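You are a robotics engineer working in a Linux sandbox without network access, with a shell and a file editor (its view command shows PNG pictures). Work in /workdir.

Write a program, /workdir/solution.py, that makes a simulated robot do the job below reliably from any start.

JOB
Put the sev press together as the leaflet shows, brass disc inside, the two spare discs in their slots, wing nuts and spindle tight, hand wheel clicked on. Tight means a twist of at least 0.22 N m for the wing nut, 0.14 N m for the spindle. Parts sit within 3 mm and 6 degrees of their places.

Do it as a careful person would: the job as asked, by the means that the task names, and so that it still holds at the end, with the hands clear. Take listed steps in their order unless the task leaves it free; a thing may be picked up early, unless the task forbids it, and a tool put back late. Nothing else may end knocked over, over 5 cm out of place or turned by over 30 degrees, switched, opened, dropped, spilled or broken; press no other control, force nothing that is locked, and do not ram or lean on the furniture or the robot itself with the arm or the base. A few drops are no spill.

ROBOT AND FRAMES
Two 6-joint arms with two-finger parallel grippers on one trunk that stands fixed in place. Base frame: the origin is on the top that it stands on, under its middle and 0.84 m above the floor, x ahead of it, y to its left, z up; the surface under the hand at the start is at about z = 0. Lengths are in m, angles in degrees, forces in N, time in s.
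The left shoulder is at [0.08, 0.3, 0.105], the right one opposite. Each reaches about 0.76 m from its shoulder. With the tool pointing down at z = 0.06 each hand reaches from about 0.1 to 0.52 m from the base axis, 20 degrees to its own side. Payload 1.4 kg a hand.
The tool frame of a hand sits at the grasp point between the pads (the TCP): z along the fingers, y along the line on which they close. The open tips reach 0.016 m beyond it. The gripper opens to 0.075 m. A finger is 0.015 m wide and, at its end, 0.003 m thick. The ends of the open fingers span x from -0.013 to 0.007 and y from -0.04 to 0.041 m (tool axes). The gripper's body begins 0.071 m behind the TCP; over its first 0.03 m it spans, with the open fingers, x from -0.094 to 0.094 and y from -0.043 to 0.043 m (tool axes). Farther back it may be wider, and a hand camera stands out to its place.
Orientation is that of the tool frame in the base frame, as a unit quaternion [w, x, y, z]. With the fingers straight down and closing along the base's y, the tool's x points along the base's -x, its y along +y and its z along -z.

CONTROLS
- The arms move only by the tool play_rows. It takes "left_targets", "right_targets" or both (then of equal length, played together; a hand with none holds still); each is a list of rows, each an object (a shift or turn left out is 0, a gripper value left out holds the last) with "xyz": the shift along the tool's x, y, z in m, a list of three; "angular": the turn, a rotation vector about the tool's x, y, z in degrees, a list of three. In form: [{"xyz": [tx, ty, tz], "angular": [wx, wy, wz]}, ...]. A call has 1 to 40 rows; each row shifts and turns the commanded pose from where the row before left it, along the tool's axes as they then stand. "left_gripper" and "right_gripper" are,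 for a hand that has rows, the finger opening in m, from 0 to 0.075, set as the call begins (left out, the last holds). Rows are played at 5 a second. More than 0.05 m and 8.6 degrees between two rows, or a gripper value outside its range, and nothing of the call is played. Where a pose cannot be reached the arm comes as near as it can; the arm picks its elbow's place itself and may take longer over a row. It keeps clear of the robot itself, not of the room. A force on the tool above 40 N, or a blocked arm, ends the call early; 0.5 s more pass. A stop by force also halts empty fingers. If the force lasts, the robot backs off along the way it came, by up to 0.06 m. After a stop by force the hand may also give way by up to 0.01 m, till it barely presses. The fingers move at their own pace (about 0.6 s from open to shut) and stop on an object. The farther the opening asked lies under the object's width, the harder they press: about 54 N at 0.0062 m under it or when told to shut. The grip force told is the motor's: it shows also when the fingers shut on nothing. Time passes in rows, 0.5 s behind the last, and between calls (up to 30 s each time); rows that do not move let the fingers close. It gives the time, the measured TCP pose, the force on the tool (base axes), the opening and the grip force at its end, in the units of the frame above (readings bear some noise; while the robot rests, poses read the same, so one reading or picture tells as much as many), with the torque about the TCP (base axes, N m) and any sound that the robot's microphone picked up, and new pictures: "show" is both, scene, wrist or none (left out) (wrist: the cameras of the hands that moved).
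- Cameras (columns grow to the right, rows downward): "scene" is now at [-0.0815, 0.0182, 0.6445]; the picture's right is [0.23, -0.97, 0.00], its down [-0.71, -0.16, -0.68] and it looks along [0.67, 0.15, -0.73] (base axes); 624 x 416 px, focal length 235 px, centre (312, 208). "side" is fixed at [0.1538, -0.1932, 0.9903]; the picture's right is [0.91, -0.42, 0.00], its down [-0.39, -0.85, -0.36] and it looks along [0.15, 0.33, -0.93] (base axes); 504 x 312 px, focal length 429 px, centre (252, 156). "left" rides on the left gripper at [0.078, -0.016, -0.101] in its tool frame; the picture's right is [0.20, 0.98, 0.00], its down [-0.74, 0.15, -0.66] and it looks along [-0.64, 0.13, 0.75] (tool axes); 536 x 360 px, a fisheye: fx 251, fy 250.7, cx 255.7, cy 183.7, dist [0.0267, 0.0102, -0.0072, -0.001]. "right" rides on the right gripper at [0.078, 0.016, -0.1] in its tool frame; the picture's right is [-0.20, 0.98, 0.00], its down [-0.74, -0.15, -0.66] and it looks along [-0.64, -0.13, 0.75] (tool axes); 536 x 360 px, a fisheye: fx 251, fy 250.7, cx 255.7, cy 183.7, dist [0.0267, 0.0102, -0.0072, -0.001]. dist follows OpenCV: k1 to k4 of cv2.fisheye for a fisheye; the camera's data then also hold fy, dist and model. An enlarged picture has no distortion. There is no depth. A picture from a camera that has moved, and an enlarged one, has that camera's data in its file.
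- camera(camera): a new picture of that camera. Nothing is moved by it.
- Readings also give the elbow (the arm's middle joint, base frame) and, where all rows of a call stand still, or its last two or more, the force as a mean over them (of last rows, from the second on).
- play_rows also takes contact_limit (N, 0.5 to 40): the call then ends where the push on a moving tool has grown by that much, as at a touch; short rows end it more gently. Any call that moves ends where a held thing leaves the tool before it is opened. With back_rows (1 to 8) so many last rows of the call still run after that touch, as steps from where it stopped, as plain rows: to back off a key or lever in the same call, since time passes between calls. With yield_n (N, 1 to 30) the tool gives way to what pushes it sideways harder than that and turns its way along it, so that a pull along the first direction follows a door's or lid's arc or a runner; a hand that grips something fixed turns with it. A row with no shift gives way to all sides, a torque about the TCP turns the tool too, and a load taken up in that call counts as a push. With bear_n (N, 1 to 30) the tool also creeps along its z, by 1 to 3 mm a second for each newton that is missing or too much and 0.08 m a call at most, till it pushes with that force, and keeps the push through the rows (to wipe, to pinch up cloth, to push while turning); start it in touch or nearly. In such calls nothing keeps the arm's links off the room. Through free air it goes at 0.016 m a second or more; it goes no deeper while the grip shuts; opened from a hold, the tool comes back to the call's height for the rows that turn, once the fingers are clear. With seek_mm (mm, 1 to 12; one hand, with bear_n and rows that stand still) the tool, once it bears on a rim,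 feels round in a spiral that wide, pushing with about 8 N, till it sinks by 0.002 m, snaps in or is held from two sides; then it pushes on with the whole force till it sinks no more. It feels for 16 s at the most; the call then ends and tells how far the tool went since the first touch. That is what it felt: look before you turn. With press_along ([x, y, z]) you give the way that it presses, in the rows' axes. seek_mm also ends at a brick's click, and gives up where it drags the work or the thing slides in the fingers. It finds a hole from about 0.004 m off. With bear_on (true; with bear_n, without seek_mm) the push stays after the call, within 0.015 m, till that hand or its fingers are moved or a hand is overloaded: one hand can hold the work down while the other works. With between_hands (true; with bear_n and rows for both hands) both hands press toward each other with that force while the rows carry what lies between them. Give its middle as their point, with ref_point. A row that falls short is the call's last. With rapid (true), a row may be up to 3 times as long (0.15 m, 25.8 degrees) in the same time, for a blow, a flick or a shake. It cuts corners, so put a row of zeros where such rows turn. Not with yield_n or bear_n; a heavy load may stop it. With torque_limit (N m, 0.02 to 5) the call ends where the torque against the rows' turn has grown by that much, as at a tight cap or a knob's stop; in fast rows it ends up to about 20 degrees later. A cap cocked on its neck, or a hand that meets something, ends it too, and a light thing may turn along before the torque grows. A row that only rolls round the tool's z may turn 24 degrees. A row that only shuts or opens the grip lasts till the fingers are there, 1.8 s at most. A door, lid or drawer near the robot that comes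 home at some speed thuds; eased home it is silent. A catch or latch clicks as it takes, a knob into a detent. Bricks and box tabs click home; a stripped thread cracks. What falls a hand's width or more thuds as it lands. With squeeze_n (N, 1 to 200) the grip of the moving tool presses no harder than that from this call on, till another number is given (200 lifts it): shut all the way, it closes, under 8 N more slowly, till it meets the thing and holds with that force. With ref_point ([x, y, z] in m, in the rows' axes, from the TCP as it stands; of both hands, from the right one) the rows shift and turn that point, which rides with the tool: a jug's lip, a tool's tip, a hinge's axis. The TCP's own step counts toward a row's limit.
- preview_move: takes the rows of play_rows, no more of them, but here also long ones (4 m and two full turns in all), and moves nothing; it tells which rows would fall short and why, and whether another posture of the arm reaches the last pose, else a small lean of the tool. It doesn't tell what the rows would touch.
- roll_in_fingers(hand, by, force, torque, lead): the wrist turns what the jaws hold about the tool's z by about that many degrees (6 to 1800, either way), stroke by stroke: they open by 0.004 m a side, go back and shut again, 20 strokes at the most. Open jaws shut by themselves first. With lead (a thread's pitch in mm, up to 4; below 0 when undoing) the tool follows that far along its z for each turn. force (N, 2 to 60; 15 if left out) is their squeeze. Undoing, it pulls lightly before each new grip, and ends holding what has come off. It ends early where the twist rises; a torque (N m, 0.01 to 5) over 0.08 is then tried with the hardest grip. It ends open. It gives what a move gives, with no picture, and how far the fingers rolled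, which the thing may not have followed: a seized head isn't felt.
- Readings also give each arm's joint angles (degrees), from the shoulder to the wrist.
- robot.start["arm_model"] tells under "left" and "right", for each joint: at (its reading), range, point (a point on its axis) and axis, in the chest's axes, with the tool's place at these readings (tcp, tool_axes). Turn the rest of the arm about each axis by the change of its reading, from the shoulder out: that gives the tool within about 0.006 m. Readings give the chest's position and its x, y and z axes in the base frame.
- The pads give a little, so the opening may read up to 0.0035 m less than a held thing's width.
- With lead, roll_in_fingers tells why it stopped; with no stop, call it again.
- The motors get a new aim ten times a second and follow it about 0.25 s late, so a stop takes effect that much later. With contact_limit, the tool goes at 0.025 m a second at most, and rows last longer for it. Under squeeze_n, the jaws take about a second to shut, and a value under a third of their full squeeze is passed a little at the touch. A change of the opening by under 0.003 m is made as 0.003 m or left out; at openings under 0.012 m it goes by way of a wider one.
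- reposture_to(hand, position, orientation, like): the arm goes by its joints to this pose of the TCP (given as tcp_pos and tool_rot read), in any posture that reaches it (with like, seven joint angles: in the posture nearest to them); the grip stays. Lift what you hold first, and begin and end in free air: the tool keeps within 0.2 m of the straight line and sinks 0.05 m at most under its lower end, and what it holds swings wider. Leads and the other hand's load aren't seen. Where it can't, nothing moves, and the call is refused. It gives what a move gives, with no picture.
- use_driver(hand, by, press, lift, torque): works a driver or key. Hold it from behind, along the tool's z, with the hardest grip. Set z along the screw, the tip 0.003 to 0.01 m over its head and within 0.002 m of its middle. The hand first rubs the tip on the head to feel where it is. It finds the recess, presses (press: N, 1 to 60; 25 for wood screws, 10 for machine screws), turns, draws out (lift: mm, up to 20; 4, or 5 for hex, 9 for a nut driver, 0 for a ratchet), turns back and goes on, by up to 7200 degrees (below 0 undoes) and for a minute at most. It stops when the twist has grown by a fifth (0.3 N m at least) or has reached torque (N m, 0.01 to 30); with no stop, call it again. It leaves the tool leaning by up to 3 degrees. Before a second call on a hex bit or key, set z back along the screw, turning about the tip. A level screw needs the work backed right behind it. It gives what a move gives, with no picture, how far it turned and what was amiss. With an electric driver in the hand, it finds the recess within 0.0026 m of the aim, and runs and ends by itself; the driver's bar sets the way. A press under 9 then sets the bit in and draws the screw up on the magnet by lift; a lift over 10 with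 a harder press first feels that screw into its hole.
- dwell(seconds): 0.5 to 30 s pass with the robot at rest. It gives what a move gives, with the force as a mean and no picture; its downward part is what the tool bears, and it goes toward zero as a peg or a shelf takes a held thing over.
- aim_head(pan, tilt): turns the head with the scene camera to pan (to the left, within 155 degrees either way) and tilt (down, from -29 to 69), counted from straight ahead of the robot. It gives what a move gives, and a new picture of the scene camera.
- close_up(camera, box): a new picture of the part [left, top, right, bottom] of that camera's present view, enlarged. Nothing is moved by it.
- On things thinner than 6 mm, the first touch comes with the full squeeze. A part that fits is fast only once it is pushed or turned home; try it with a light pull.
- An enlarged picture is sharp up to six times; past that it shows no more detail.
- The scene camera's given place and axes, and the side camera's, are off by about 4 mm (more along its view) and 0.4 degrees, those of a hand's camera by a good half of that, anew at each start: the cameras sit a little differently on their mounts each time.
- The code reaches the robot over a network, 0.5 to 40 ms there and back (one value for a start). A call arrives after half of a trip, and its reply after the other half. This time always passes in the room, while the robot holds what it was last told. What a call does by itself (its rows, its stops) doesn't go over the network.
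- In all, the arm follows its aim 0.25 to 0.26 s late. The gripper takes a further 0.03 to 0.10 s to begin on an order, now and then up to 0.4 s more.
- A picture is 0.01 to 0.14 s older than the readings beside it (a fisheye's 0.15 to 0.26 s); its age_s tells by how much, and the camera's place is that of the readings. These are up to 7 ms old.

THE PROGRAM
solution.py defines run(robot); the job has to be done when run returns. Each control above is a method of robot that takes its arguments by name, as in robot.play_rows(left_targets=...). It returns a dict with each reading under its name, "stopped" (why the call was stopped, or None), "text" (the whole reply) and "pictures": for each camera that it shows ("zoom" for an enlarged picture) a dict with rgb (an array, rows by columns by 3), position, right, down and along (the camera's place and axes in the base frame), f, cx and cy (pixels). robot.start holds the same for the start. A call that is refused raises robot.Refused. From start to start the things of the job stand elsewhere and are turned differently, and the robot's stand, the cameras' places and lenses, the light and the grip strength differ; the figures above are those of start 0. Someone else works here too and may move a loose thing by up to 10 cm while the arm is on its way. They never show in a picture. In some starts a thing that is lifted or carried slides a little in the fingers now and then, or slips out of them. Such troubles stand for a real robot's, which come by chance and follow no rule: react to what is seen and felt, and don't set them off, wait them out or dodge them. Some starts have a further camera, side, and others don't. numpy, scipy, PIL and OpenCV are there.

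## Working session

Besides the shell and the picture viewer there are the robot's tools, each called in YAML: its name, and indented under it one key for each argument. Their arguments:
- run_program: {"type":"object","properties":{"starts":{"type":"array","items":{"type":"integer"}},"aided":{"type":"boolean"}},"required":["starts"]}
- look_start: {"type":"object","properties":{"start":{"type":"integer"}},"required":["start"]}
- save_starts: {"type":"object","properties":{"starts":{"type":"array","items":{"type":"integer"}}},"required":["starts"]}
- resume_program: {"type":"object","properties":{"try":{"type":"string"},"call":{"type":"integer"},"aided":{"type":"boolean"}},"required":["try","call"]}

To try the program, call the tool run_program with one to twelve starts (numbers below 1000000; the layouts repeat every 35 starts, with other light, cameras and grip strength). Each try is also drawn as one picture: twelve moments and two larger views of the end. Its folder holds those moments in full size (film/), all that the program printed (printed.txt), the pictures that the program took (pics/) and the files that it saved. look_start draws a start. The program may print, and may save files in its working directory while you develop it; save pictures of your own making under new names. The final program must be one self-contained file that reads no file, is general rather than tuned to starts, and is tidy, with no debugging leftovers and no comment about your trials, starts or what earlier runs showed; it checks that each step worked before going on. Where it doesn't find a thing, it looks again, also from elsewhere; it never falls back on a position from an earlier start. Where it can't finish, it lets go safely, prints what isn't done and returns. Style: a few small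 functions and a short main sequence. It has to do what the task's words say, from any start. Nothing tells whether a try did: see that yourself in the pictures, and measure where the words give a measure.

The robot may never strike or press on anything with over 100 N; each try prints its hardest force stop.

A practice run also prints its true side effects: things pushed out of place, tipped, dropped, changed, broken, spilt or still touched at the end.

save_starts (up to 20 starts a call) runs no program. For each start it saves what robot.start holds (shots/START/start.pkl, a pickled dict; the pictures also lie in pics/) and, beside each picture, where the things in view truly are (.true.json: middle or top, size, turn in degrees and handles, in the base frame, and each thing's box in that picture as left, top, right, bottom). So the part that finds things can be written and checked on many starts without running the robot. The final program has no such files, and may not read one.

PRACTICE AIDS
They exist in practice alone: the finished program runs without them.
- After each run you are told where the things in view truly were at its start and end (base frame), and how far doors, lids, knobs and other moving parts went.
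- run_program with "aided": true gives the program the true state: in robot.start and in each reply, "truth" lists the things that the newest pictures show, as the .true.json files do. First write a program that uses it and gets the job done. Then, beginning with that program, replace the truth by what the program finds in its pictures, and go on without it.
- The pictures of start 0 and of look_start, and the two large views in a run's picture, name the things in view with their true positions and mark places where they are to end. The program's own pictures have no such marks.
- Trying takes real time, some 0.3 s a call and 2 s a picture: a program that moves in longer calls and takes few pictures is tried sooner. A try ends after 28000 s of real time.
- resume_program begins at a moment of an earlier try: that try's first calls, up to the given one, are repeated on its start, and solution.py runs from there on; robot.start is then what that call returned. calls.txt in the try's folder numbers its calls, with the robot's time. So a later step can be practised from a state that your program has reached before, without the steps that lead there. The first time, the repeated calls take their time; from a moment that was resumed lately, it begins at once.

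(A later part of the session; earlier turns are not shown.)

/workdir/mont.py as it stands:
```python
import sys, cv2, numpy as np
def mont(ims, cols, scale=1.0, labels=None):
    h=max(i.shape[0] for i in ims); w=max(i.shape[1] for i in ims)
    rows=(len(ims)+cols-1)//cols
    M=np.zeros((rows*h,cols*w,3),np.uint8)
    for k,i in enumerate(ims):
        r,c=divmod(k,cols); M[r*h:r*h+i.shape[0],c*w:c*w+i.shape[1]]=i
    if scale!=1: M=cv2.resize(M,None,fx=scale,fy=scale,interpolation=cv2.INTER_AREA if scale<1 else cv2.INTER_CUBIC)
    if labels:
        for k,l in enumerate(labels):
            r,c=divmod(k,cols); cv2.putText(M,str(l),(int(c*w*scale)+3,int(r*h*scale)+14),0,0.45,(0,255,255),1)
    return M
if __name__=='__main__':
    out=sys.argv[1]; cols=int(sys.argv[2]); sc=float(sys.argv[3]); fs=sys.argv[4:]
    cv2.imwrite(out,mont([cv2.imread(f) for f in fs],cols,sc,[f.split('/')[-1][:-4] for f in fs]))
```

```bash
cd /workdir; cat core.py
```

```text
"""Puts the sev press together with the left arm, guided by its hand camera.

Lengths are in mm and angles in degrees. Every part has a model of its edges.
One Kalman filter fits these models to the pictures; it tracks the parts
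together with the errors of the joint readings and of the camera's mount.
"""
import cv2
import numpy as np
from numpy.linalg import inv, norm
from scipy.spatial import ConvexHull


class Trouble(Exception):
    """A step did not work."""


# ---------------------------------------------------------------- geometry

def frame(xyz=(0, 0, 0), turn=(0, 0, 0)):
    pose = np.eye(4)
    pose[:3, :3] = cv2.Rodrigues(np.radians(np.array(turn, float)))[0]
    pose[:3, 3] = xyz
    return pose


def turn_of(pose):
    rot = pose[:3, :3]
    axis = np.array([rot[2, 1] - rot[1, 2], rot[0, 2] - rot[2, 0], rot[1, 0] - rot[0, 1]])
    return np.degrees(np.arctan2(norm(axis), np.trace(rot) - 1)) * axis / (norm(axis) + 1e-15)


def yaw_of(pose):
    return np.degrees(np.arctan2(pose[1, 0], pose[0, 0]))


def spin(yaw):
    return frame(turn=(0, 0, yaw))


def raised(pose, height):
    return frame((0, 0, height)) @ pose


def apply(pose, points):
    return np.asarray(points) @ pose[:3, :3].T + pose[:3, 3]


def adjoint(pose):
    """Maps a small motion in a pose's own axes to a motion of the room."""
    rot = pose[:3, :3]
    return np.block([[rot, np.radians(np.cross(pose[:3, 3], rot.T).T)], [np.zeros((3, 3)), rot]])


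def between(start, goal, step, angle=8.0):
    """Evenly spaced poses after start, up to goal."""
    shift, turn = goal[:3, 3] - start[:3, 3], turn_of(inv(start) @ goal)
    count = int(max(1, np.ceil(norm(shift) / step), np.ceil(norm(turn) / angle)))
    return [frame(shift * k / count) @ start @ frame(turn=turn * k / count) for k in range(1, count + 1)]


def circle(radius, x=0, y=0, corners=32):
    angles = np.arange(corners) * 2 * np.pi / corners
    return np.c_[x + radius * np.cos(angles), y + radius * np.sin(angles)]


def rect(x0, x1, y0, y1):
    return np.array([[x1, y1], [x0, y1], [x0, y0], [x1, y0]], float)


def at_height(outline, z):
    return np.c_[outline, np.full(len(outline), z)]


def planes_of(points):
    return np.unique(ConvexHull(points).equations.round(6), axis=0)


class Solid:
    """A convex prism with holes. Edges: t top, b bottom, s sides, h rims of holes."""

    def __init__(self, outline, z0, z1, holes=(), top=None, pose=np.eye(4), edges='tbsh'):
        self.low = apply(pose, at_height(outline, z0))
        self.high = apply(pose, at_height(outline if top is None else top, z1))
        self.corners = np.r_[self.low, self.high]
        self.centre = self.corners.mean(0)
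        self.radius = norm(self.corners - self.centre, axis=1).max()
        self.planes = planes_of(self.corners)
        self.holes = [planes_of(apply(pose, np.r_[at_height(h, z0 - 1), at_height(h, z1 + 1)])) for h in holes]
        rims = [apply(pose, at_height(h, z1)) for h in holes]
        self.loops = [self.high] * ('t' in edges) + [self.low] * ('b' in edges) + rims * ('h' in edges)
        self.sides = 's' in edges

    def segments(self, eye):
        found = [np.stack([loop, np.roll(loop, -1, 0)], 1) for loop in self.loops]
        normal = np.cross(np.roll(self.low, -1, 0) - self.low, self.high - self.low)
        normal /= norm(normal, axis=1)[:, None]
        facing = ((eye - self.low) * normal).sum(1) > 0
        shown = (facing != np.roll(facing, 1)) | ((normal * np.roll(normal, 1, 0)).sum(1) < 0.5)
        return np.concatenate(found + [np.stack([self.low, self.high], 1)[shown & self.sides]])

    def hides(self, points, eye):
        length = norm(eye - points, axis=1)
        ray = (eye - points) / length[:, None]
        near = norm(np.cross(ray, self.centre - eye), axis=1) < self.radius

        def crossing(planes):
            slope = ray[near] @ planes[:, :3].T
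            slope[np.abs(slope) < 1e-9] = 1e-9
            t = -(points[near] @ planes[:, :3].T + planes[:, 3]) / slope
            return np.where(slope < 0, t, 0).max(1).clip(0), np.minimum(np.where(slope > 0, t, 1e9).min(1), length[near])

        enter, leave = crossing(self.planes)
        depth = leave - enter
        for a, b in map(crossing, self.holes):
            depth = depth - (np.minimum(leave, b) - np.maximum(enter, a)).clip(0)
        near[near] = depth > 0.3
        return near


class Wire:
    """A line of edges that hides nothing."""

    def __init__(self, points):
        self.corners = np.array(points, float)

    def segments(self, eye):
        return np.stack([self.corners[:-1], self.corners[1:]], 1)

    def hides(self, points, eye):
        return np.zeros(len(points), bool)


# ------------------------------------------------------- shapes of the kit

def tube(radius, z0, z1, bore=0, y=0, corners=32, **options):
    return Solid(circle(radius, 0, y, corners), z0, z1, [circle(bore, 0, y)] if bore else [], **options)


def lozenge(half_width, half_end):
    points = np.concatenate([circle(12, s * (half_width - 12), 0, 24) for s in (1, -1)]
                            + [circle(5, s * (half_end - 5), t * 71, 16) for s in (1, -1) for t in (1, -1)])
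    return points[ConvexHull(points).vertices]


def gripper_shape(width):
    cuts = [(14.5, -5, 2.5), (-1, -18, 5), (-13, -29, 7.2), (-48, -58, 22), (-62, -75, 28)]
    solids = [Solid(rect(-94, 6, -43, 43), -92, -68, edges=''), Solid(circle(31, -44, 0, 12), -200, -92, edges='')]
    for side in (1, -1):
        layers = [rect(far, 7.3, *sorted([side * width / 2, side * (width / 2 + thick)])) for _, far, thick in cuts]
        solids += [Solid(layers[k + 1], cuts[k + 1][0], cuts[k][0], top=layers[k], edges='') for k in range(4)]
        solids.append(Solid(rect(-94, 22, *sorted([side * width / 2, side * (width / 2 + 28)])), -72, -62, edges=''))
    return solids


def finger_outline(width):
    line = np.array([(-46.13, 1.93, -31.82), (-18.29, 0, -0.87), (-4.72, 0, 15.03), (6.95, -0.28, 14.19),
                     (6.99, 2.52, 14.1), (7.35, 7.11, -12.99), (7.1, 20.78, -45.02)])
    return [Wire((line + (0, width / 2, 0)) * (1, side, 1)) for side in (1, -1)]


POST_Y = 62
UPRIGHT = frame(turn=(90, 0, 0))
WING = np.array([(6, 3), (17.1, 10.7), (17.1, 18.2), (15.1, 20.2), (10.7, 20.2), (6, 10.5)])
SHAPES = {
    'mat': [Solid(rect(-165, 154.4, -109.8, 337.2), 0, 6.3, edges='t')],
    'base': [Solid(rect(-65.2, 49.2, -84.8, 84.8), 10.4, 20.1, edges='tb'), tube(33.75, 22, 24, 31.75, edges='tbh')]
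    + [tube(5.47, 22, 154.1, y=y, edges='ts') for y in (POST_Y, -POST_Y)]
    + [tube(2.93, 154.1, 175.6, y=y, edges='ts') for y in (POST_Y, -POST_Y)]
    + [Solid(rect(-54.1, -43.9, y - 26.2, y + 26.2), 22, 34.8, [rect(-51.9, -46.1, y - 24.2, y + 24.2)])
       for y in (32, -32)],
    'bowl': [Solid(circle(29), 0, 26.3, top=circle(36.1), edges='ts')],
    'disc': [tube(25.5, -1.5, 1.5, pose=raised(UPRIGHT, 25.5))],
    'spacer': [tube(9.83, 0, 50, 6.19)],
    'cradle': [Solid(lozenge(30.5, 14), 0, 5.6, [circle(20.5), circle(6.26, 0, POST_Y), circle(6.26, 0, -POST_Y)]),
               tube(29.74, 5.6, 18.5, 26.38)],
    'brass disc': [tube(25.5, 0, 3)],
    'ring': [tube(25.5, 0, 4, 21.5)],
    'barrel': [tube(25.5, 0, 69, 22.32)],
    'piston': [tube(21, 0, 14.2), tube(6.98, 14.2, 54)],
    'bridge': [Solid(lozenge(27.8, 13.8), 0, 7.6, [circle(3.74, 0, POST_Y), circle(3.74, 0, -POST_Y)]),
               tube(12.89, 7.6, 17.4, 6.68)],
    'nut': [tube(7.21, 0, 10.5, 3.47)] + [Solid(WING, -1.6, 1.6, pose=spin(a) @ UPRIGHT) for a in (0, 180)],
    'spindle': [tube(6, 0, 29.3, edges=''), tube(13.84, 29.3, 47.3, corners=12), tube(4.9, 47.3, 59.5)],
    'wheel': [Solid(circle(1, corners=48) * (22.5 + 1.1 * np.cos(np.arange(48) * np.pi / 3))[:, None], 9.5, 21.2,
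                    edges='ts'), tube(10, 0, 9.5, edges='')],
}


# ---------------------------------------------------------------- pictures

class Picture:
    def __init__(self, data):
        self.data, self.focal = data, data['f']
        rgb = data['rgb'].astype(np.float32)
        self.image = cv2.GaussianBlur(rgb * (100 / rgb.mean()), (0, 0), 0.7)
        self.size = np.array(rgb.shape[1::-1])
        u, _, vt = np.linalg.svd(np.array([data['right'], data['down'], data['along']]).T)
        self.pose = frame(np.array(data['position']) * 1000)
        self.pose[:3, :3] = u @ vt

    def project(self, points):
        """Pixels of points that are given in the camera's axes."""
        data, flat, depth = self.data, points[..., :2], points[..., 2]
        if data.get('model') == 'fisheye':
            radius = norm(flat, axis=-1) + 1e-9
            angle = np.arctan2(radius, depth)
            scale = angle * np.polyval([*data['dist'][::-1], 1], angle ** 2) / radius
        else:
            scale = 1 / np.maximum(depth, 1)
        return flat * scale[..., None] * (self.focal, data.get('fy', self.focal)) + (data['cx'], data['cy'])

    def shows(self, points):
        pixels = self.project(points)
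        inside = ((pixels > 4) & (pixels < self.size - 5)).all(-1)
        return inside & (points[..., 2] > 0.5 * norm(points, axis=-1))

    def normals(self, points, tangents):
        along = self.project(points + 0.1 * tangents) - self.project(points)
        return np.c_[-along[:, 1], along[:, 0]] / (norm(along, axis=1)[:, None] + 1e-12)

    def nearest_edges(self, pixels, normals, reach):
        """How far along each normal an edge lies, and how clear that edge is (0 to 1)."""
        steps = np.arange(-int(2 * reach) - 3, int(2 * reach) + 4)
        line = pixels[:, None] + steps[:, None] * normals[:, None] - 0.5
        aside = normals[:, None, ::-1] * (-1.5, 1.5)
        profile = sum(cv2.remap(self.image, (line + k * aside).astype(np.float32), None, cv2.INTER_LINEAR,
                                borderMode=cv2.BORDER_REPLICATE) for k in (-1, 0, 1)) / 3
        slope = norm(profile[:, 2:] - profile[:, :-2], axis=2) / 2
        a, b, c, steps = slope[:, :-2], slope[:, 1:-1], slope[:, 2:], steps[2:-2]
        merit = np.where((b >= a) & (b > c), np.sqrt(b), 0) * np.exp(-0.5 * (steps / reach) ** 2)
        best = np.arange(len(pixels)), merit.argmax(1)
        a, b, c = a[best], b[best], c[best]
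        offset = steps[best[1]] + np.clip(0.5 * (a - c) / np.minimum(a - 2 * b + c, -1e-6), -0.5, 0.5)
        return offset, np.clip((b - 2) / 8, 0, 1) * (merit[best] > 0)

    def agreement(self, placings, normals):
        """For each placing of a model's edge points: how well the picture's edges run with them."""
        if 'grain' not in vars(self):
            soft = cv2.GaussianBlur(self.image, (0, 0), 1.2)
            slope = (cv2.Sobel(soft, -1, 1, 0) + 1j * cv2.Sobel(soft, -1, 0, 1)) / 8
            self.grain = np.pad((slope ** 2).sum(2) / ((np.abs(slope) ** 2).sum(2) + 10), 1)
        pixels = (self.project(placings) + 1).clip(0, self.size + 1).astype(int)
        return (self.grain[pixels[..., 1], pixels[..., 0]] * (normals @ (1, -1j)) ** 2).real.mean(-1)


def edge_points(picture, shape, pose, gap=4):
    """Points and tangents, in the shape's axes, of its edges as seen with it at pose in the camera's axes."""
    ends = np.concatenate([solid.segments(inv(pose)[:3, 3]) for solid in shape])
    run = ends[:, 1] - ends[:, 0]
    length = norm(run, axis=1)
    share = length * picture.focal / norm(apply(pose, ends.mean(1)), axis=1) / gap
    total = np.r_[0, np.cumsum(share)]
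    marks = np.arange(0.5, total[-1])
    k = np.searchsorted(total, marks) - 1
    points = ends[k, 0] + ((marks - total[k]) / share[k])[:, None] * run[k]
    shown = picture.shows(apply(pose, points))
    return points[shown], (run[k] / length[k, None])[shown]


def unhidden(points, bodies):
    """Which points (camera's axes) none of the bodies hides."""
    free = np.ones(len(points), bool)
    for shape, pose in bodies:
        local, eye = apply(inv(pose), points), inv(pose)[:3, 3]
        for solid in shape:
            free &= ~solid.hides(local, eye)
    return free


# --------------------------------------------------------------------- arm

class Kinematics:
    def __init__(self, start):
        model, joints = start['arm_model']['left'], [0, 1, 3, 4, 5, 6]
        chest = np.array(start['chest position'])
        self.home, self.range = np.array(model['at'])[joints], np.array(model['range'])[joints]
        self.points = (np.array(model['point'])[joints] + chest) * 1000
        self.axes = np.array([axis / norm(axis) for axis in np.array(model['axis'])[joints]])
        u, _, vt = np.linalg.svd(np.array(model['tool_axes']).T)
        self.tool = frame((np.array(model['tcp']) + chest) * 1000)
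        self.tool[:3, :3] = u @ vt

    def forward(self, angles):
        """The tool's pose, the room motion per degree of each joint, and the joints' places."""
        pose, points, axes = np.eye(4), [], []
        for point, axis, angle in zip(self.points, self.axes, angles - self.home):
            points.append(apply(pose, point))
            axes.append(pose[:3, :3] @ axis)
            joint = frame(turn=axis * angle)
            joint[:3, 3] = point - joint[:3, :3] @ point
            pose = pose @ joint
        return pose @ self.tool, np.c_[np.radians(np.cross(points, axes)), axes].T, np.array(points)

    def motors(self, angles):
        """The middles of the elbow and of the two motors that stand out at the wrist."""
        _, motions, points = self.forward(angles)
        return np.array([points[2], points[3], points[4] + 40 * motions[3:, 4]])

    def inverse(self, goal, angles=None):
        """Joint angles for a pose, or None."""
        angles = self.home if angles is None else angles
        for _ in range(40):
            pose, motions, _ = self.forward(angles)
            miss = inv(pose) @ goal
            miss = np.r_[miss[:3, 3], turn_of(miss)]
            if np.abs(miss).max() < 1e-3:
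                return angles
            step = np.linalg.lstsq(inv(adjoint(pose)) @ motions, miss, rcond=1e-4)[0]
            angles = angles + step * min(1, 20 / np.abs(step).max())
        return None


def read_pose(reply):
    w, *axis = reply['left_tool_rot']
    turn = np.degrees(2 * np.arctan2(norm(axis), w)) * np.array(axis) / norm(axis)
    return frame(np.array(reply['left_tcp_pos']) * 1000, turn)


# ------------------------------------------------------------------- scene

class Scene:
    """Poses of everything, each in the axes of its parent, with their joint uncertainty."""

    def __init__(self, kinematics, names):
        self.kinematics = kinematics
        self.slots = {name: slice(6 * k, 6 * k + 6) for k, name in enumerate(['joints', 'tool', 'camera', 'fingers', *names])}
        self.cov = 1e-4 * np.eye(6 * len(self.slots))
        self.shape, self.parent, self.local, self.wall = {}, {}, {}, None
        self.angles, self.offsets = kinematics.home, np.zeros(6)
        self.doubt('joints', (0.7, 1, 1.5, 2.5, 2.5, 2.5))
        self.put('tool', 'joints', np.eye(4), (0.3,) * 6)
        self.put('fingers', 'tool', np.eye(4), (0.01,) * 6)

    def doubt(self, name, sigma, axes=np.eye(4)):
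        """Adds to the uncertainty of one entry, along axes that ride with it."""
        spread = adjoint(axes) * sigma
        self.cov[self.slots[name], self.slots[name]] += spread @ spread.T

    def put(self, name, parent, local, sigma, axes=np.eye(4)):
        self.parent[name], self.local[name] = parent, local
        self.cov[self.slots[name]], self.cov[:, self.slots[name]] = 0, 0
        self.doubt(name, sigma, axes)

    def chain(self, name):
        """A pose in the room, and how it moves with each entry of the state."""
        if name in (None, 'joints'):
            pose, moves = np.eye(4), np.zeros((6, len(self.cov)))
            if name:
                pose, moves[:, :6], _ = self.kinematics.forward(self.angles + self.offsets)
            return pose, moves
        pose, moves = self.chain(self.parent[name])
        pose = pose @ self.local[name]
        moves[:, self.slots[name]] = adjoint(pose)
        return pose, moves

    def pose(self, name):
        return self.chain(name)[0]

    def shift(self, step):
        self.offsets = self.offsets + step[:6]
        for name in self.local:
            self.local[name] = self.local[name] @ frame(*step[self.slots[name]].reshape(2, 3))

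    def visible_edges(self, picture, names, gap=4):
        """Per body: the points and tangents of the edges that should show."""
        view = inv(self.pose('camera'))
        poses = {name: view @ self.pose(name) for name in self.shape}
        found = {name: edge_points(picture, self.shape[name], poses[name], gap) for name in names}
        points = np.concatenate([apply(poses[name], found[name][0]) for name in names])
        free = unhidden(points, [(self.shape[name], poses[name]) for name in self.shape])
        free = np.split(free, np.cumsum([len(found[name][0]) for name in names]))
        return {name: (found[name][0][ok], found[name][1][ok]) for name, ok in zip(names, free) if ok.sum() > 5}

    def measure(self, picture, edges, reach):
        """Per body: the misses of its edge points, their clarity, spread and dependence on the state."""
        camera, camera_moves = self.chain('camera')
        for name, (points, tangents) in edges.items():
            pose, moves = self.chain(name)
            relative = inv(camera) @ pose
            seen = apply(relative, points)
            pixels, normals = picture.project(seen), picture.normals(seen, tangents @ relative[:3, :3].T)
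            miss, clear = picture.nearest_edges(pixels, normals, reach)
            slope = np.stack([((picture.project(seen + e) - pixels) * normals).sum(1) for e in np.eye(3) / 100], 1) * 100
            rows = np.c_[slope, np.radians(np.cross(seen, slope))]
            spread = np.hypot(0.6, 0.15 * norm(slope, axis=1))
            yield name, miss, clear, spread, rows @ adjoint(inv(camera)) @ (moves - camera_moves)

    def update(self, pictures, names, reaches):
        """Fits the bodies' edges to pictures from one viewpoint, the enlarged ones in the last four rounds.

        Returns how well each body fits (0 to 1).
        """
        prior, total, edges = inv(self.cov), np.zeros(len(self.cov)), []
        for left, reach in enumerate(reaches, -len(reaches)):
            if left % 4 == 0 or not edges:
                edges = [self.visible_edges(picture, names) for picture in (pictures if left >= -4 else pictures[:1])]
            found = [(*body, reach * np.sqrt(picture.focal / 250)) for picture, seen in zip(pictures, edges)
                     for body in self.measure(picture, seen, reach * np.sqrt(picture.focal / 250))]
            if not found:
                return {}
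            owner, width = (np.concatenate([[body[k]] * len(body[1]) for body in found]) for k in (0, 5))
            miss, clear, spread, rows = (np.concatenate([body[k] for body in found]) for k in (1, 2, 3, 4))
            step = np.zeros(len(total))
            for narrow in (1, 0.6, 0.4, 0.4):
                weight = clear / (1 + ((miss - rows @ step) / (narrow * width)) ** 2) ** 2 / (6 * spread ** 2)
                information = (rows.T * weight) @ rows + prior
                step = np.linalg.solve(information, (rows.T * weight) @ miss - prior @ total)
            self.shift(step)
            total += step
        self.cov = inv(information)
        self.cov = (self.cov + self.cov.T) / 2
        fits = clear * np.exp(-0.5 * ((miss - rows @ step) / (1.3 * spread)) ** 2)
        return {str(name): fits[owner == name].mean() for name in set(owner)}

    def aim_camera(self, picture, names, span):
        """Finds the camera's direction roughly, within span degrees."""
        camera, moves = self.chain('camera')
        edges = [(inv(camera) @ self.pose(name), *seen) for name, seen in self.visible_edges(picture, names, 8).items()]
        points = np.concatenate([apply(pose, points) for pose, points, _ in edges])
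        normals = picture.normals(points, np.concatenate([tangents @ pose[:3, :3].T for pose, _, tangents in edges]))
        steps = np.arange(-span, span + 0.1, 0.7)
        turns = np.stack(np.meshgrid(steps, steps, steps[::2]), -1).reshape(-1, 3)
        scores = [picture.agreement(points - np.cross(np.radians(some)[:, None], points), normals)
                  for some in np.array_split(turns, 20)]
        rows = camera[:3, :3].T @ moves[3:]
        gain = self.cov @ rows.T @ inv(rows @ self.cov @ rows.T + 0.5 * np.eye(3))
        self.shift(gain @ turns[np.concatenate(scores).argmax()])


def search(picture, camera, shape, centre, span, yaws=(0,), step=2.0):
    """The best fit of an upright shape within span of a pose, as (score, pose)."""
    tile = min(span, 10 * step)
    tiles = np.arange(-np.ceil(span / tile / 2 - 0.5), np.ceil(span / tile / 2 - 0.5) + 1) * 2 * tile
    grid = np.mgrid[-tile:tile + 0.1:step, -tile:tile + 0.1:step, :1].reshape(3, -1).T
    best = (-1, centre)
    for pose in (frame((x, y, 0)) @ centre @ spin(yaw) for x in tiles for y in tiles for yaw in yaws):
        seen = inv(camera) @ pose
        points, tangents = edge_points(picture, shape, seen, 3)
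        free = np.flatnonzero(unhidden(apply(seen, points), [(shape, seen)]))
        if len(free) > 12:
            free = free[::1 + len(free) // 150]
            points = apply(seen, points[free])
            normals = picture.normals(points, tangents[free] @ seen[:3, :3].T)
            scores = picture.agreement(points + (grid @ camera[:3, :3])[:, None], normals)
            if scores.max() > best[0]:
                best = (scores.max(), frame(grid[scores.argmax()]) @ pose)
    return best
```

```bash
cd /workdir; cat hand.py; cat skills.py; cat solution.py; cat dbg.py
```

```text
from core import *

# ----------------------------------------------------------------- the kit

DOWN = np.diag([-1.0, 1, -1, 1])
CAMERA_BODY = [Solid(circle(19, 88, -18, 8), -131, -93), Solid(rect(-15, 88, -20, 6), -142, -112)]
FLOUR_BOWL = [Solid(rect(-200, 400, -500, -150), 0, 90)]
LEAFLET = [Solid(rect(185 + height / 4, 600, -60, 400), 0, height + 40) for height in range(0, 200, 40)]

# Each part's shape and its holder on the mat, where it is looked for first.
HOLDERS = {
    'bowl': ('bowl', -120.2, 295, 8), 'star disc': ('disc', 41.8, 135, 8), 'ribbon disc': ('disc', 41.8, 175, 8),
    'first spacer': ('spacer', -35.2, 245, 8), 'second spacer': ('spacer', -35.2, 300, 8),
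    'cradle': ('cradle', 114.8, 235, 16), 'brass disc': ('brass disc', 36.8, 305, 16), 'ring': ('ring', 36.8, 235, 16),
    'barrel': ('barrel', -120.2, 195, 8), 'piston': ('piston', -127.2, 118, 8), 'bridge': ('bridge', 114.8, 5, 16),
    'first nut': ('nut', -127.2, -25, 8), 'second nut': ('nut', -127.2, -75, 8),
    'spindle': ('spindle', -35.2, 185, 9), 'wheel': ('wheel', -127.2, 42, 8)}
STANDING = (2, 2, 0.1, 0.1, 0.1, 2)


def tool_pose(point, yaw, lean, tilt=0):
    """The tool at a point, turned by yaw, with its fingers swung forward by lean and to the left by tilt."""
    return frame(point, (0, 0, yaw)) @ frame(turn=(tilt, 0, 0)) @ frame(turn=(0, -lean, 0)) @ DOWN


def cloud(shape):
    """Points all over the surface of a shape."""
    points = []
    for solid in shape:
        ticks = [np.linspace(a, b, 2 + int((b - a) / 5)) for a, b in zip(solid.corners.min(0), solid.corners.max(0))]
        grid = np.stack(np.meshgrid(*ticks), -1).reshape(-1, 3)
        depth = (grid @ solid.planes[:, :3].T + solid.planes[:, 3]).max(1)
        points += [grid[(depth < 0.5) & (depth > -5)], solid.corners]
    return np.concatenate(points)


class Obstacles:
    """A map of heights with a margin round everything, against which poses of the hand are checked."""

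    def __init__(self, scene, width, margin, without=()):
        self.kinematics, self.offsets = scene.kinematics, scene.offsets
        carried = [name for name in scene.shape if scene.parent[name] == 'tool' and name != 'fingers']
        self.points = np.concatenate([cloud(gripper_shape(width) + CAMERA_BODY)]
                                     + [apply(scene.local[name], cloud(scene.shape[name])) for name in carried])
        things = [apply(scene.pose(name), solid.corners) for name in scene.shape
                  if name not in ('fingers', 'mat', *carried, *without) for solid in scene.shape[name]]
        self.heights = np.zeros((700, 700), np.float32)
        self.draw(things)
        disc = cv2.getStructuringElement(cv2.MORPH_ELLIPSE, (margin // 2 * 2 + 1,) * 2)
        self.heights = np.maximum(cv2.dilate(self.heights, disc) + margin * (self.heights > 0), 8)
        self.draw([apply(scene.pose('mat'), solid.corners) for solid in FLOUR_BOWL + LEAFLET])
        self.heights[:, int((scene.wall - margin / 2) / 2) + 300:] = 900

    def draw(self, things):
        for corners in things:
            layer = np.zeros_like(self.heights)
            outline = cv2.convexHull(np.rint(corners[:, 1::-1] / 2 + (300, 200)).astype(np.int32))
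            cv2.fillConvexPoly(layer, outline, float(corners[:, 2].max()))
            self.heights = np.maximum(self.heights, layer)

    def clear(self, points):
        cells = np.rint(points[:, :2] / 2 + (200, 300)).astype(int).clip(0, 699)
        return (points[:, 2] > self.heights[cells[:, 0], cells[:, 1]]).all()

    def clear_for(self, pose):
        return self.clear(apply(pose, self.points))

    def reached(self, poses):
        """Whether the arm reaches all the poses, with its joints clear."""
        angles = None
        for pose in poses:
            angles = self.kinematics.inverse(pose, angles)
            if angles is None:
                return False
            low, high = self.kinematics.range.T + self.offsets
            motors = self.kinematics.motors(angles)
            if (angles < low).any() or (angles > high).any() or not self.clear(motors + (0, 50, -45)):
                return False
        return True


def detour(pose, chance):
    """A random pose above and behind a pose, partly turned toward an easy posture of the arm."""
    point = pose[:3, 3] + (chance.uniform(-80, 10), chance.uniform(-40, 20), 0)
    point[2] = chance.uniform(point[2], max(point[2], 270))
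    easy = tool_pose(point, np.degrees(np.arctan2(point[1] - 300, point[0] - 60)), 35)
    return frame(point - pose[:3, 3]) @ pose @ frame(turn=turn_of(inv(pose) @ easy) * min(1, chance.uniform(0, 1.3)))


def chained(stops, step):
    return [pose for a, b in zip(stops, stops[1:]) if apart(a, b) > 0.01 for pose in between(a, b, step)]


def apart(a, b):
    return norm((a - b)[:3, 3]) + 2 * norm(turn_of(inv(a) @ b))


def route(scene, width, goal):
    """A short, free way from the tool's pose to the goal, as a list of stops. Only its ends may be tight."""
    start, chance = scene.pose('tool'), np.random.default_rng(0)
    ways = [[start, raised(start, a), raised(goal, b), goal] for a in (0, 40, 80, 120) for b in (0, 40, 80, 120)]
    ways += [[start, detour(start, chance), detour(goal, chance), goal] for _ in range(300)]
    ways.sort(key=lambda stops: sum(map(apart, stops, stops[1:])))
    for margin, end_margin in ((20, 5), (12, 3), (6, 0)):
        wide, tight = Obstacles(scene, width, margin), Obstacles(scene, width, end_margin)
        for stops in ways:
            poses = chained(stops, 12)
            ends = [min(apart(pose, start), apart(pose, goal)) for pose in poses]
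            if (all((wide if end > 70 else tight).clear_for(pose) for pose, end in zip(poses, ends) if end > 15)
                    and wide.reached([pose for pose, end in zip(poses, ends) if end > 15])):
                return stops[1:]
    raise Trouble('no free way')


class Hand:
    """The left arm with its camera. Poses are true poses in the room, as the scene knows them."""

    def __init__(self, robot):
        self.robot = robot
        self.scene = Scene(Kinematics(robot.start), ['mat', 'base', *HOLDERS])
        self.note(robot.start)
        mount = inv(self.reading) @ Picture(robot.start['pictures']['left']).pose
        self.scene.put('camera', 'tool', mount, (1.3, 1.3, 2.5, 0.25, 0.25, 0.25))

    def note(self, reply):
        """Takes in new readings; what was learnt about the old posture fades with the way moved."""
        scene = self.scene
        self.reply, self.reading, self.width = reply, read_pose(reply), reply['left_grip_width'] * 1000
        self.aim = self.reading
        angles = scene.kinematics.inverse(self.reading, scene.angles)
        kept, slot = np.exp(-np.abs(angles - scene.angles).max() / 20), scene.slots['tool']
        scene.angles, scene.shape['fingers'] = angles, gripper_shape(self.width)
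        scene.local['tool'] = frame(scene.local['tool'][:3, 3] * kept, turn_of(scene.local['tool']) * kept)
        scene.cov[slot] *= kept
        scene.cov[:, slot] *= kept
        scene.doubt('tool', np.array([0.5, 0.5, 0.5, 0.3, 0.3, 0.3]) * np.sqrt(1 - kept ** 2))

    @property
    def pose(self):
        return self.scene.pose('tool')

    def as_read(self, pose):
        """What the readings will tell when the tool truly is at this pose."""
        scene = self.scene
        angles = scene.kinematics.inverse(pose @ inv(scene.local['tool']), scene.angles)
        if angles is None:
            raise Trouble('out of reach')
        return scene.kinematics.forward(angles - scene.offsets)[0]

    def play(self, poses, width=None, rest=0, touching=False, **options):
        """One row to each pose, then rows of rest. Returns why it stopped early, or None.

        The arm is soft: in touch, its aim stays beyond where it has got to.
        """
        read = [self.aim] + [self.as_read(pose) for pose in poses]
        steps = [inv(a) @ b for a, b in zip(read, read[1:])]
        rows = [{'xyz': list(step[:3, 3] / 1000), 'angular': list(turn_of(step))} for step in steps] + [{}] * rest
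        if width is not None:
            options['left_gripper'] = float(np.clip(width, 0, 75)) / 1000
        for first in range(0, len(rows), 40):
            self.note(self.robot.play_rows(left_targets=rows[first:first + 40], **options))
            if self.reply['stopped']:
                return self.reply['stopped']
        if touching:
            self.aim = read[-1]

    def move(self, *stops, step=30, **options):
        return self.play(chained([self.pose @ inv(self.reading) @ self.aim, *stops], step), **options)

    def approach(self, goal, points, within=0.6, slack=1.0, tries=7):
        """Comes down on the goal in shrinking steps, steering the points (tool axes) to their places there."""
        middle = np.mean(points, 0)
        for _ in range(tries):
            miss = apply(goal, points) - apply(self.pose, points)
            step, turn = miss.mean(0), turn_of(inv(self.pose) @ goal)
            if norm(miss[:, :2], axis=1).max() < within and -slack < step[2] < 1 and norm(turn) < 1.2:
                return True
            step *= (0.9, 0.9, 0.6 * (step[2] < 0 or step[2] > 1))
            steer = 0.9 if norm(turn) > 0.6 or len(points) > 1 else 0
            self.move(frame(step) @ self.pose @ frame(middle, steer * turn) @ frame(-middle))
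        return False

    def travel(self, goal, width=None):
        stopped = self.move(*route(self.scene, max(self.width, width or 0), goal), width=width, rest=1)
        if stopped:
            raise Trouble(stopped)

    def pictures(self, *spots):
        """The hand camera's picture, and an enlarged one round each (point, radius)."""
        taken = [Picture(self.robot.camera(camera='left')['pictures']['left'])]
        for point, radius in spots:
            seen = apply(inv(self.scene.pose('camera')), point)
            half = np.clip(radius * taken[0].focal / norm(seen), 40, 150)
            centre = taken[0].project(seen).clip(half, taken[0].size - half)
            box = np.r_[centre - half, centre + half].astype(int).tolist()
            taken.append(Picture(self.robot.close_up(camera='left', box=box)['pictures']['zoom']))
        return taken

    def look(self, *spots, reaches=(5, 4, 3, 2.5, 2, 1.5, 1.5)):
        """Takes pictures and brings the scene up to date. Returns how well each body fits."""
        scene, self.seen = self.scene, self.pictures(*spots)
        names = [name for name in scene.shape if name != 'fingers']
        moves = scene.chain('camera')[1][3:]
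        unsure = np.sqrt(np.linalg.eigvalsh(moves @ scene.cov @ moves.T).max())
        if unsure > 0.8:
            scene.aim_camera(self.seen[0], names, min(3 * unsure, 8))
            reaches = (8, 6, *reaches)
        self.fits = scene.update(self.seen, names, reaches)
        return self.fits


def find_kit(hand):
    """Finds the mat and the base with the head camera, turning the head if they don't show."""
    scene, data = hand.scene, hand.robot.start['pictures']['scene']
    for pan in (15, 35, -5, None):
        picture = Picture(data)
        score, pose = search(picture, picture.pose, SHAPES['base'][:1] + SHAPES['mat'], frame((360, 120, 0)), 200,
                             np.arange(-21, 22, 3), 4)
        if score > 0.45:
            break
        if pan is None:
            raise Trouble('the press base is not in sight')
        data = hand.robot.aim_head(pan=pan, tilt=50)['pictures']['scene']
    scene.put('mat', None, pose, (10, 10, 0.5, 0.1, 0.1, 1.5))
    scene.put('base', 'mat', np.eye(4), STANDING)
    scene.shape.update(mat=SHAPES['mat'], base=SHAPES['base'])
    scene.wall = apply(pose, SHAPES['mat'][0].corners)[:, 1].max()
    for name, (kind, *place) in HOLDERS.items():
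        scene.put(name, 'mat', frame(place), STANDING)
        scene.shape[name] = SHAPES[kind]


def gauge_camera(hand):
    """Learns how the camera sits on the hand from the outline of the open fingers."""
    scene = hand.scene
    shapes, scene.shape = scene.shape, {'fingers': finger_outline(hand.width)}
    fits = scene.update(hand.pictures((apply(hand.pose, (0, 0, 5)), 60)), ['fingers'], (10, 8, 6, 4, 3, 2, 1.5, 1.5))
    scene.shape = shapes
    return fits['fingers']


def find_wall(hand):
    """The side wall runs along x beyond the mat. Where its foot doesn't show, it counts as touching the mat."""
    scene, picture = hand.scene, hand.seen[0]
    view, corners = inv(scene.pose('camera')), apply(scene.pose('mat'), SHAPES['mat'][0].corners)
    along, across = np.arange(-60, 200, 2) + corners[:, 0].min(), np.arange(6, 90) + corners[:, 1].max()
    lines = apply(view, np.stack([*np.meshgrid(along, across), np.zeros((len(across), len(along)))], -1))
    scores = picture.agreement(lines, picture.normals(lines[30], np.tile(view[:3, 0], (len(along), 1))))
    scene.wall = across[scores.argmax()] - 2 if scores.max() > 0.4 else across[0]


VIEWS = [((-70, 240, 165), 0, 3), ((-80, 130, 200), -35, 12), ((-90, 10, 150), -65, 8)]


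def survey(hand):
    """Looks over the kit from several sides, which also gauges the arm."""
    hand.look()
    for point, yaw, lean in VIEWS:
        hand.travel(hand.scene.pose('mat') @ tool_pose(point, yaw, lean))
        hand.look()
        if yaw == 0:
            find_wall(hand)
from hand import *

ROUND = np.arange(-180, 180, 10)


class Grip:
    """How a part is taken: a point of the part goes to a spot of the pads, as seen at the part's seat."""

    def __init__(self, point, yaw, lean, width, spot=(0, 8), tilt=0, squeeze=30, turns=ROUND):
        self.point, self.width, self.squeeze, self.turns = np.array(point, float), width, squeeze, turns
        self.spot = np.array([spot[0], 0, spot[1]], float)
        self.axes = frame(point, (0, 0, yaw))
        self.tool = tool_pose(point, yaw, lean, tilt) @ frame(-self.spot)


GRIPS = {
    'bowl': Grip((-32.4, 8.7, 19), -105, 0, 1, tilt=15),
    'disc': Grip((0, 0, 40), 0, 0, 3, turns=(0, 180)),
    'spacer': Grip((0, 0, 43), -30, 38, 19.7, spot=(0, 9)),
    'cradle': Grip((0, 0, 13), -65, 21, 59.5, spot=(1, 12), turns=(0, 180)),
    'brass disc': Grip((0, 0, 2.2), 0, 5, 51, spot=(2, 14.5)),
    'ring': Grip((0, 0, 2.7), 0, 5, 51, spot=(2, 14.5), squeeze=4),
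    'barrel': Grip((0, 0, 58), -40, 18, 51),
    'piston': Grip((0, 0, 47), -40, 26, 14, spot=(0, 10)),
    'bridge': Grip((0, 0, 14), -62, 27, 25.8, spot=(2, 13), turns=(0, 180)),
    'nut': Grip((0, 0, 7), 0, 28, 14.4, spot=(2, 13), turns=(0, 180)),
    'spindle': Grip((0, 0, 39), 15, 30, 26.7, spot=(0, 9), turns=np.arange(-180, 180, 30)),
    'wheel': Grip((0, 0, 16), -35, 30, 45, spot=(0, 9), turns=np.arange(-180, 180, 45)),
}


def grip_of(name):
    return GRIPS[HOLDERS[name][0]]


def best_turn(scene, name, opening):
    """Of the turns that leave a part looking the same, the one with the most room for the hand."""
    grip, part = grip_of(name), scene.pose(name)
    turns = sorted(grip.turns, key=lambda turn: abs(yaw_of(part @ spin(turn) @ grip.axes)))
    for margin in (14, 9, 5, 2, 0):
        obstacles = Obstacles(scene, opening, margin, without=[name])
        for turn in turns:
            poses = [raised(part @ spin(turn) @ grip.tool, height) for height in (0, 20, 45)]
            if all(map(obstacles.clear_for, poses)) and obstacles.reached(poses):
                return turn
    raise Trouble(f'no room to take the {name}')


def spot_on(scene, name):
    corners = np.concatenate([solid.corners for solid in scene.shape[name]])
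    centre = (corners.min(0) + corners.max(0)) / 2
    return apply(scene.pose(name), centre), norm(corners - centre, axis=1).max() + 12


def pick(hand, name):
    scene, grip = hand.scene, grip_of(name)
    opening = min(grip.width + 16, 75)
    turn = spin(best_turn(scene, name, opening))
    scene.put(name, scene.parent[name], scene.local[name] @ turn, STANDING)
    hand.travel(raised(scene.pose(name) @ grip.tool, 45), opening)
    hand.look(spot_on(scene, name))
    hand.move(raised(scene.pose(name) @ grip.tool, 12), step=12, rest=1)
    hand.look(spot_on(scene, name))
    hand.settle(raised(scene.pose(name) @ grip.tool, 8), [grip.spot], 0.8)
    hand.move(scene.pose(name) @ grip.tool, step=5)
    hand.settle(scene.pose(name) @ grip.tool, [grip.spot], 0.6, 5)
    hand.play([], width=0, rest=6, squeeze_n=grip.squeeze)
    held = inv(hand.pose) @ scene.pose(name)
    held[1, 3] -= apply(held, grip.point)[1]
    scene.put(name, 'tool', held, (0.4, 0.2, 0.4, 0.7, 1.5, 1), grip.axes)
    hand.look(spot_on(scene, name))
    hand.move(raised(hand.pose, 45), step=12)


class Seat:
    """Where a part ends on the base. Heights of its foot: clear of all, where it starts in, where it is let go."""

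    def __init__(self, x, y, z, clear, entry, release, yaw=0, tilt=0, keys=((0, 0, 0),)):
        self.pose, self.clear, self.entry, self.release = frame((x, y, z), (0, 0, yaw)), clear, entry, release
        self.tilt, self.keys = frame(turn=(tilt, 0, 0)), np.array(keys, float)

    def at(self, height):
        return raised(self.pose, height - self.pose[2, 3]) @ self.tilt


HOLES = ((0, POST_Y, 0), (0, -POST_Y, 0))
SEATS = {
    'bowl': Seat(0, 0, 22, 45, 24, 22),
    'star disc': Seat(-49, 32, 22, 48, 35, 22, yaw=-90, tilt=2),
    'ribbon disc': Seat(-49, -32, 22, 48, 35, 22, yaw=-90, tilt=2),
    'first spacer': Seat(0, -POST_Y, 22, 186, 154.5, 44),
    'second spacer': Seat(0, POST_Y, 22, 186, 154.5, 44),
    'cradle': Seat(0, 0, 72, 186, 154.5, 80, keys=HOLES),
    'brass disc': Seat(0, 0, 77.6, 105, 90.5, 89.5),
    'ring': Seat(0, 0, 80.6, 105, 90.5, 89.5),
    'barrel': Seat(0, 0, 84.6, 105, 90.5, 84.6),
    'piston': Seat(0, 0, 80.6, 167, 153.6, 94),
    'bridge': Seat(0, 0, 154.1, 188, 176, 154.1, keys=HOLES),
    'first nut': Seat(0, POST_Y, 162, 190, 176, 169, yaw=15),
    'second nut': Seat(0, -POST_Y, 162, 190, 176, 169, yaw=0),
    'spindle': Seat(0, 0, 143, 185, 172, 165),
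    'wheel': Seat(0, 0, 190, 218, 204, 190),
}


def on_base(scene, name):
    return inv(scene.pose('base')) @ scene.pose(name)


def holding_at(scene, name, height):
    """The tool's pose that puts the held part in line with its seat, its foot at this height."""
    return scene.pose('base') @ SEATS[name].at(height) @ inv(scene.local[name])


def line_up(hand, name, height, within):
    scene = hand.scene
    return hand.settle(holding_at(scene, name, height), apply(scene.local[name], SEATS[name].keys), within)


def look_at_seat(hand, name):
    scene, seat = hand.scene, SEATS[name]
    return hand.look(spot_on(scene, name), (apply(scene.pose('base') @ seat.at(seat.entry), seat.keys[0]), 30))


def feel_in(hand, name):
    """Presses the part lightly on the rim of its seat and slides it about until it sinks in."""
    scene, seat = hand.scene, SEATS[name]
    inside = max(seat.entry - 5, (seat.entry + seat.release) / 2)
    shift, yaw = np.zeros(3), 0
    hand.move(holding_at(scene, name, seat.entry - 7), step=2.5, touching=True)
    for count in range(24):
        part = on_base(scene, name)
        if part[2, 3] < inside:
            return True
        angle, radius = 2.4 * count, 0.4 * np.sqrt(max(count - 2, 0))
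        wanted = seat.pose[:2, 3] + radius * np.array([np.cos(angle), np.sin(angle)])
        shift[:2] = np.clip(shift[:2] + 1.2 * (wanted - part[:2, 3]), -6, 6)
        yaw = np.clip(yaw - yaw_of(inv(seat.pose) @ part), -3, 3) * (len(seat.keys) > 1)
        aim = scene.pose('base') @ frame(shift) @ seat.at(seat.entry - 7) @ spin(yaw)
        hand.move(aim @ inv(scene.local[name]), touching=True)
    return False


def insert(hand, name):
    """Carries the held part over its seat, lines it up and lowers it in."""
    scene, seat, grip = hand.scene, SEATS[name], grip_of(name)
    hand.travel(holding_at(scene, name, seat.clear))
    scene.doubt(name, (0.5, 0.1, 0.5, 0.3, 1, 0.5), grip.axes)
    look_at_seat(hand, name)
    line_up(hand, name, seat.clear - 4, 1.5)
    for attempt in range(3):
        hand.move(holding_at(scene, name, seat.entry + 5), step=6)
        look_at_seat(hand, name)
        line_up(hand, name, seat.entry + 3, 0.6)
        if seat.entry - seat.release < 3 or feel_in(hand, name):
            break
    else:
        raise Trouble(f'the {name} does not go in')
    hand.move(holding_at(scene, name, seat.release - 3), step=8, touching=True, rest=1)


def let_go(hand, name, rise=25):
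    scene, seat = hand.scene, SEATS[name]
    hand.move(hand.pose, touching=True)
    hand.play([], width=grip_of(name).width + 8, rest=2, touching=True)
    scene.put(name, 'base', seat.pose, (0.7, 0.7, 1.5, 1.5, 1.5, 2))
    hand.move(raised(hand.pose, rise), step=8, rest=1)
    hand.look(spot_on(scene, name))


def place(hand, name):
    pick(hand, name)
    insert(hand, name)
    let_go(hand, name)
import sys; sys.path.insert(0,'/workdir')
from dbg import *
from skills import *
FROM=None; FIRST='bowl'; LAST='bridge'
def run(robot):
    if FROM: h=restore(robot,f'/workdir/runs/{FROM}/ck_{FIRST}.pkl')
    else: h=Hand(Proxy(robot)); find_kit(h); gauge_camera(h); survey(h)
    L=list(SEATS)
    for n in L[L.index(FIRST):L.index(LAST)+1]:
        checkpoint(h,n); place(h,n); print(n,fmt(rel(h.scene,n)),round(h.fits.get(n,0),2))
    checkpoint(h,L[min(L.index(LAST)+1,14)])
# development helpers: overlays, truth comparison, saving state
import pickle, time, sys, os
import hand as H
from hand import *
from mont import mont
np.set_printoptions(precision=2,suppress=True,linewidth=200)
N=[0]; T0=time.time()
def overlay(scene,pic,names=None):
    im=pic.data['rgb'][...,::-1].copy(); im=cv2.convertScaleAbs(im,alpha=max(1,95/im.mean()))
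    view=inv(scene.pose('camera'))
    for n,(P,_) in scene.visible_edges(pic,names or list(k for k in scene.shape if k!='fingers'),5).items():
        for u,v in (pic.project(apply(view@scene.pose(n),P))-.5).round().astype(int): im[v,u]=(255,0,255)
    return im
def rel(scene,name,to='base'):
    E=inv(scene.pose(to))@scene.pose(name); return np.r_[E[:3,3],turn_of(E)]
def vec(E): return np.r_[E[:3,3],turn_of(E)]
def truth(reply): return {t['name']+str(i if t['name'] in('wing nut','black spacer') else ''):t for i,t in enumerate(reply.get('truth') or [])}
def state(hand):
    return pickle.dumps({k:v for k,v in vars(hand).items() if k not in('robot','seen','reply')})
_look=Hand.look
def look(self,*a,**k):
    before=state(self); p0=self.pose; f=_look(self,*a,**k); N[0]+=1; os.makedirs('ov',exist_ok=True)
    cv2.imwrite(f'ov/{N[0]:03d}.jpg',mont([overlay(self.scene,p) for p in self.seen],len(self.seen)),[1,92])
    pickle.dump(dict(before=before,pics=[p.data for p in self.seen],kw=k),open(f'ov/{N[0]:03d}.pkl','wb'))
    print(f"look {N[0]} t={self.reply['time']:.0f} d={vec(inv(p0)@self.pose)}",' '.join(f'{n[:3]+n[-2:]}:{v*100:.0f}' for n,v in sorted(f.items())),file=open('looks.txt','a'))
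    return f
Hand.look=look

def log(*a): print(*a,file=open('trace.txt','a'))
def fmt(v,n=1): return '['+' '.join(f'{x:.{n}f}' for x in v)+']'
_play=Hand.play
def play(self,poses,width=None,rest=0,**k):
    st=_play(self,poses,width,rest,**k); S=self.scene; r=self.reply
    held=[n for n in HOLDERS if S.parent[n]=='tool']; n=held[0] if held else 'tool'
    who=sys._getframe(1).f_code.co_name; who=sys._getframe(2).f_code.co_name if who=='move' else who
    log(f"#{self.robot.n} t{r['time']:.0f} {who} n{len(poses)} {n} {fmt(rel(S,n))} miss {fmt((self.pose-poses[-1])[:3,3]) if len(poses) else ''} w{self.width:.1f}/{r['left_grip_force']:.0f} F{fmt(r['left_wrist_force'])} Tz{r['left_wrist_torque'][2]}",st or '',*[f'{k}:{v}' for k,v in r.items() if 'reach' in k or 'sound' in k or 'heard' in k])
    if st: print('STOP',self.robot.n,st)
    return st
Hand.play=play
def look2(self,*a,**k):
    f=look(self,*a,**k); S=self.scene; n=CUR[0]
    if n: log(f"   look {N[0]} {n} fit {f.get(n,0):.2f} base {f.get('base',0):.2f} at {fmt(rel(S,n))}", f"inhand {fmt(np.r_[apply(S.local[n],K.grip_of(n).point)-K.grip_of(n).spot,turn_of(S.local[n]@K.grip_of(n).tool)])}" if S.parent[n]=='tool' else '')
    return f
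Hand.look=look2; CUR=[None]
import skills as K
class Proxy:
    def __init__(s,r,n=0): s.r=r; s.n=n; s.start=r.start; s.Refused=r.Refused
    def __getattr__(s,k):
        def f(**a): s.n+=1; return getattr(s.r,k)(**a)
        return f
def checkpoint(h,name):
    CUR[0]=name; pickle.dump((h.robot.n,N[0],state(h)),open(f'ck_{name}.pkl','wb')); log('=====',name,h.robot.n,f'real {time.time()-T0:.0f}'); print('==',name,'call',h.robot.n,'t',h.reply['time'],flush=True)
def restore(robot,path):
    n,N[0],st=pickle.load(open(path,'rb')); h=Hand.__new__(Hand); vars(h).update(pickle.loads(st)); h.robot=Proxy(robot,n); h.reply=robot.start
    for k in HOLDERS:
        if k in h.scene.shape: h.scene.shape[k]=SHAPES[HOLDERS[k][0]]
    return h
```

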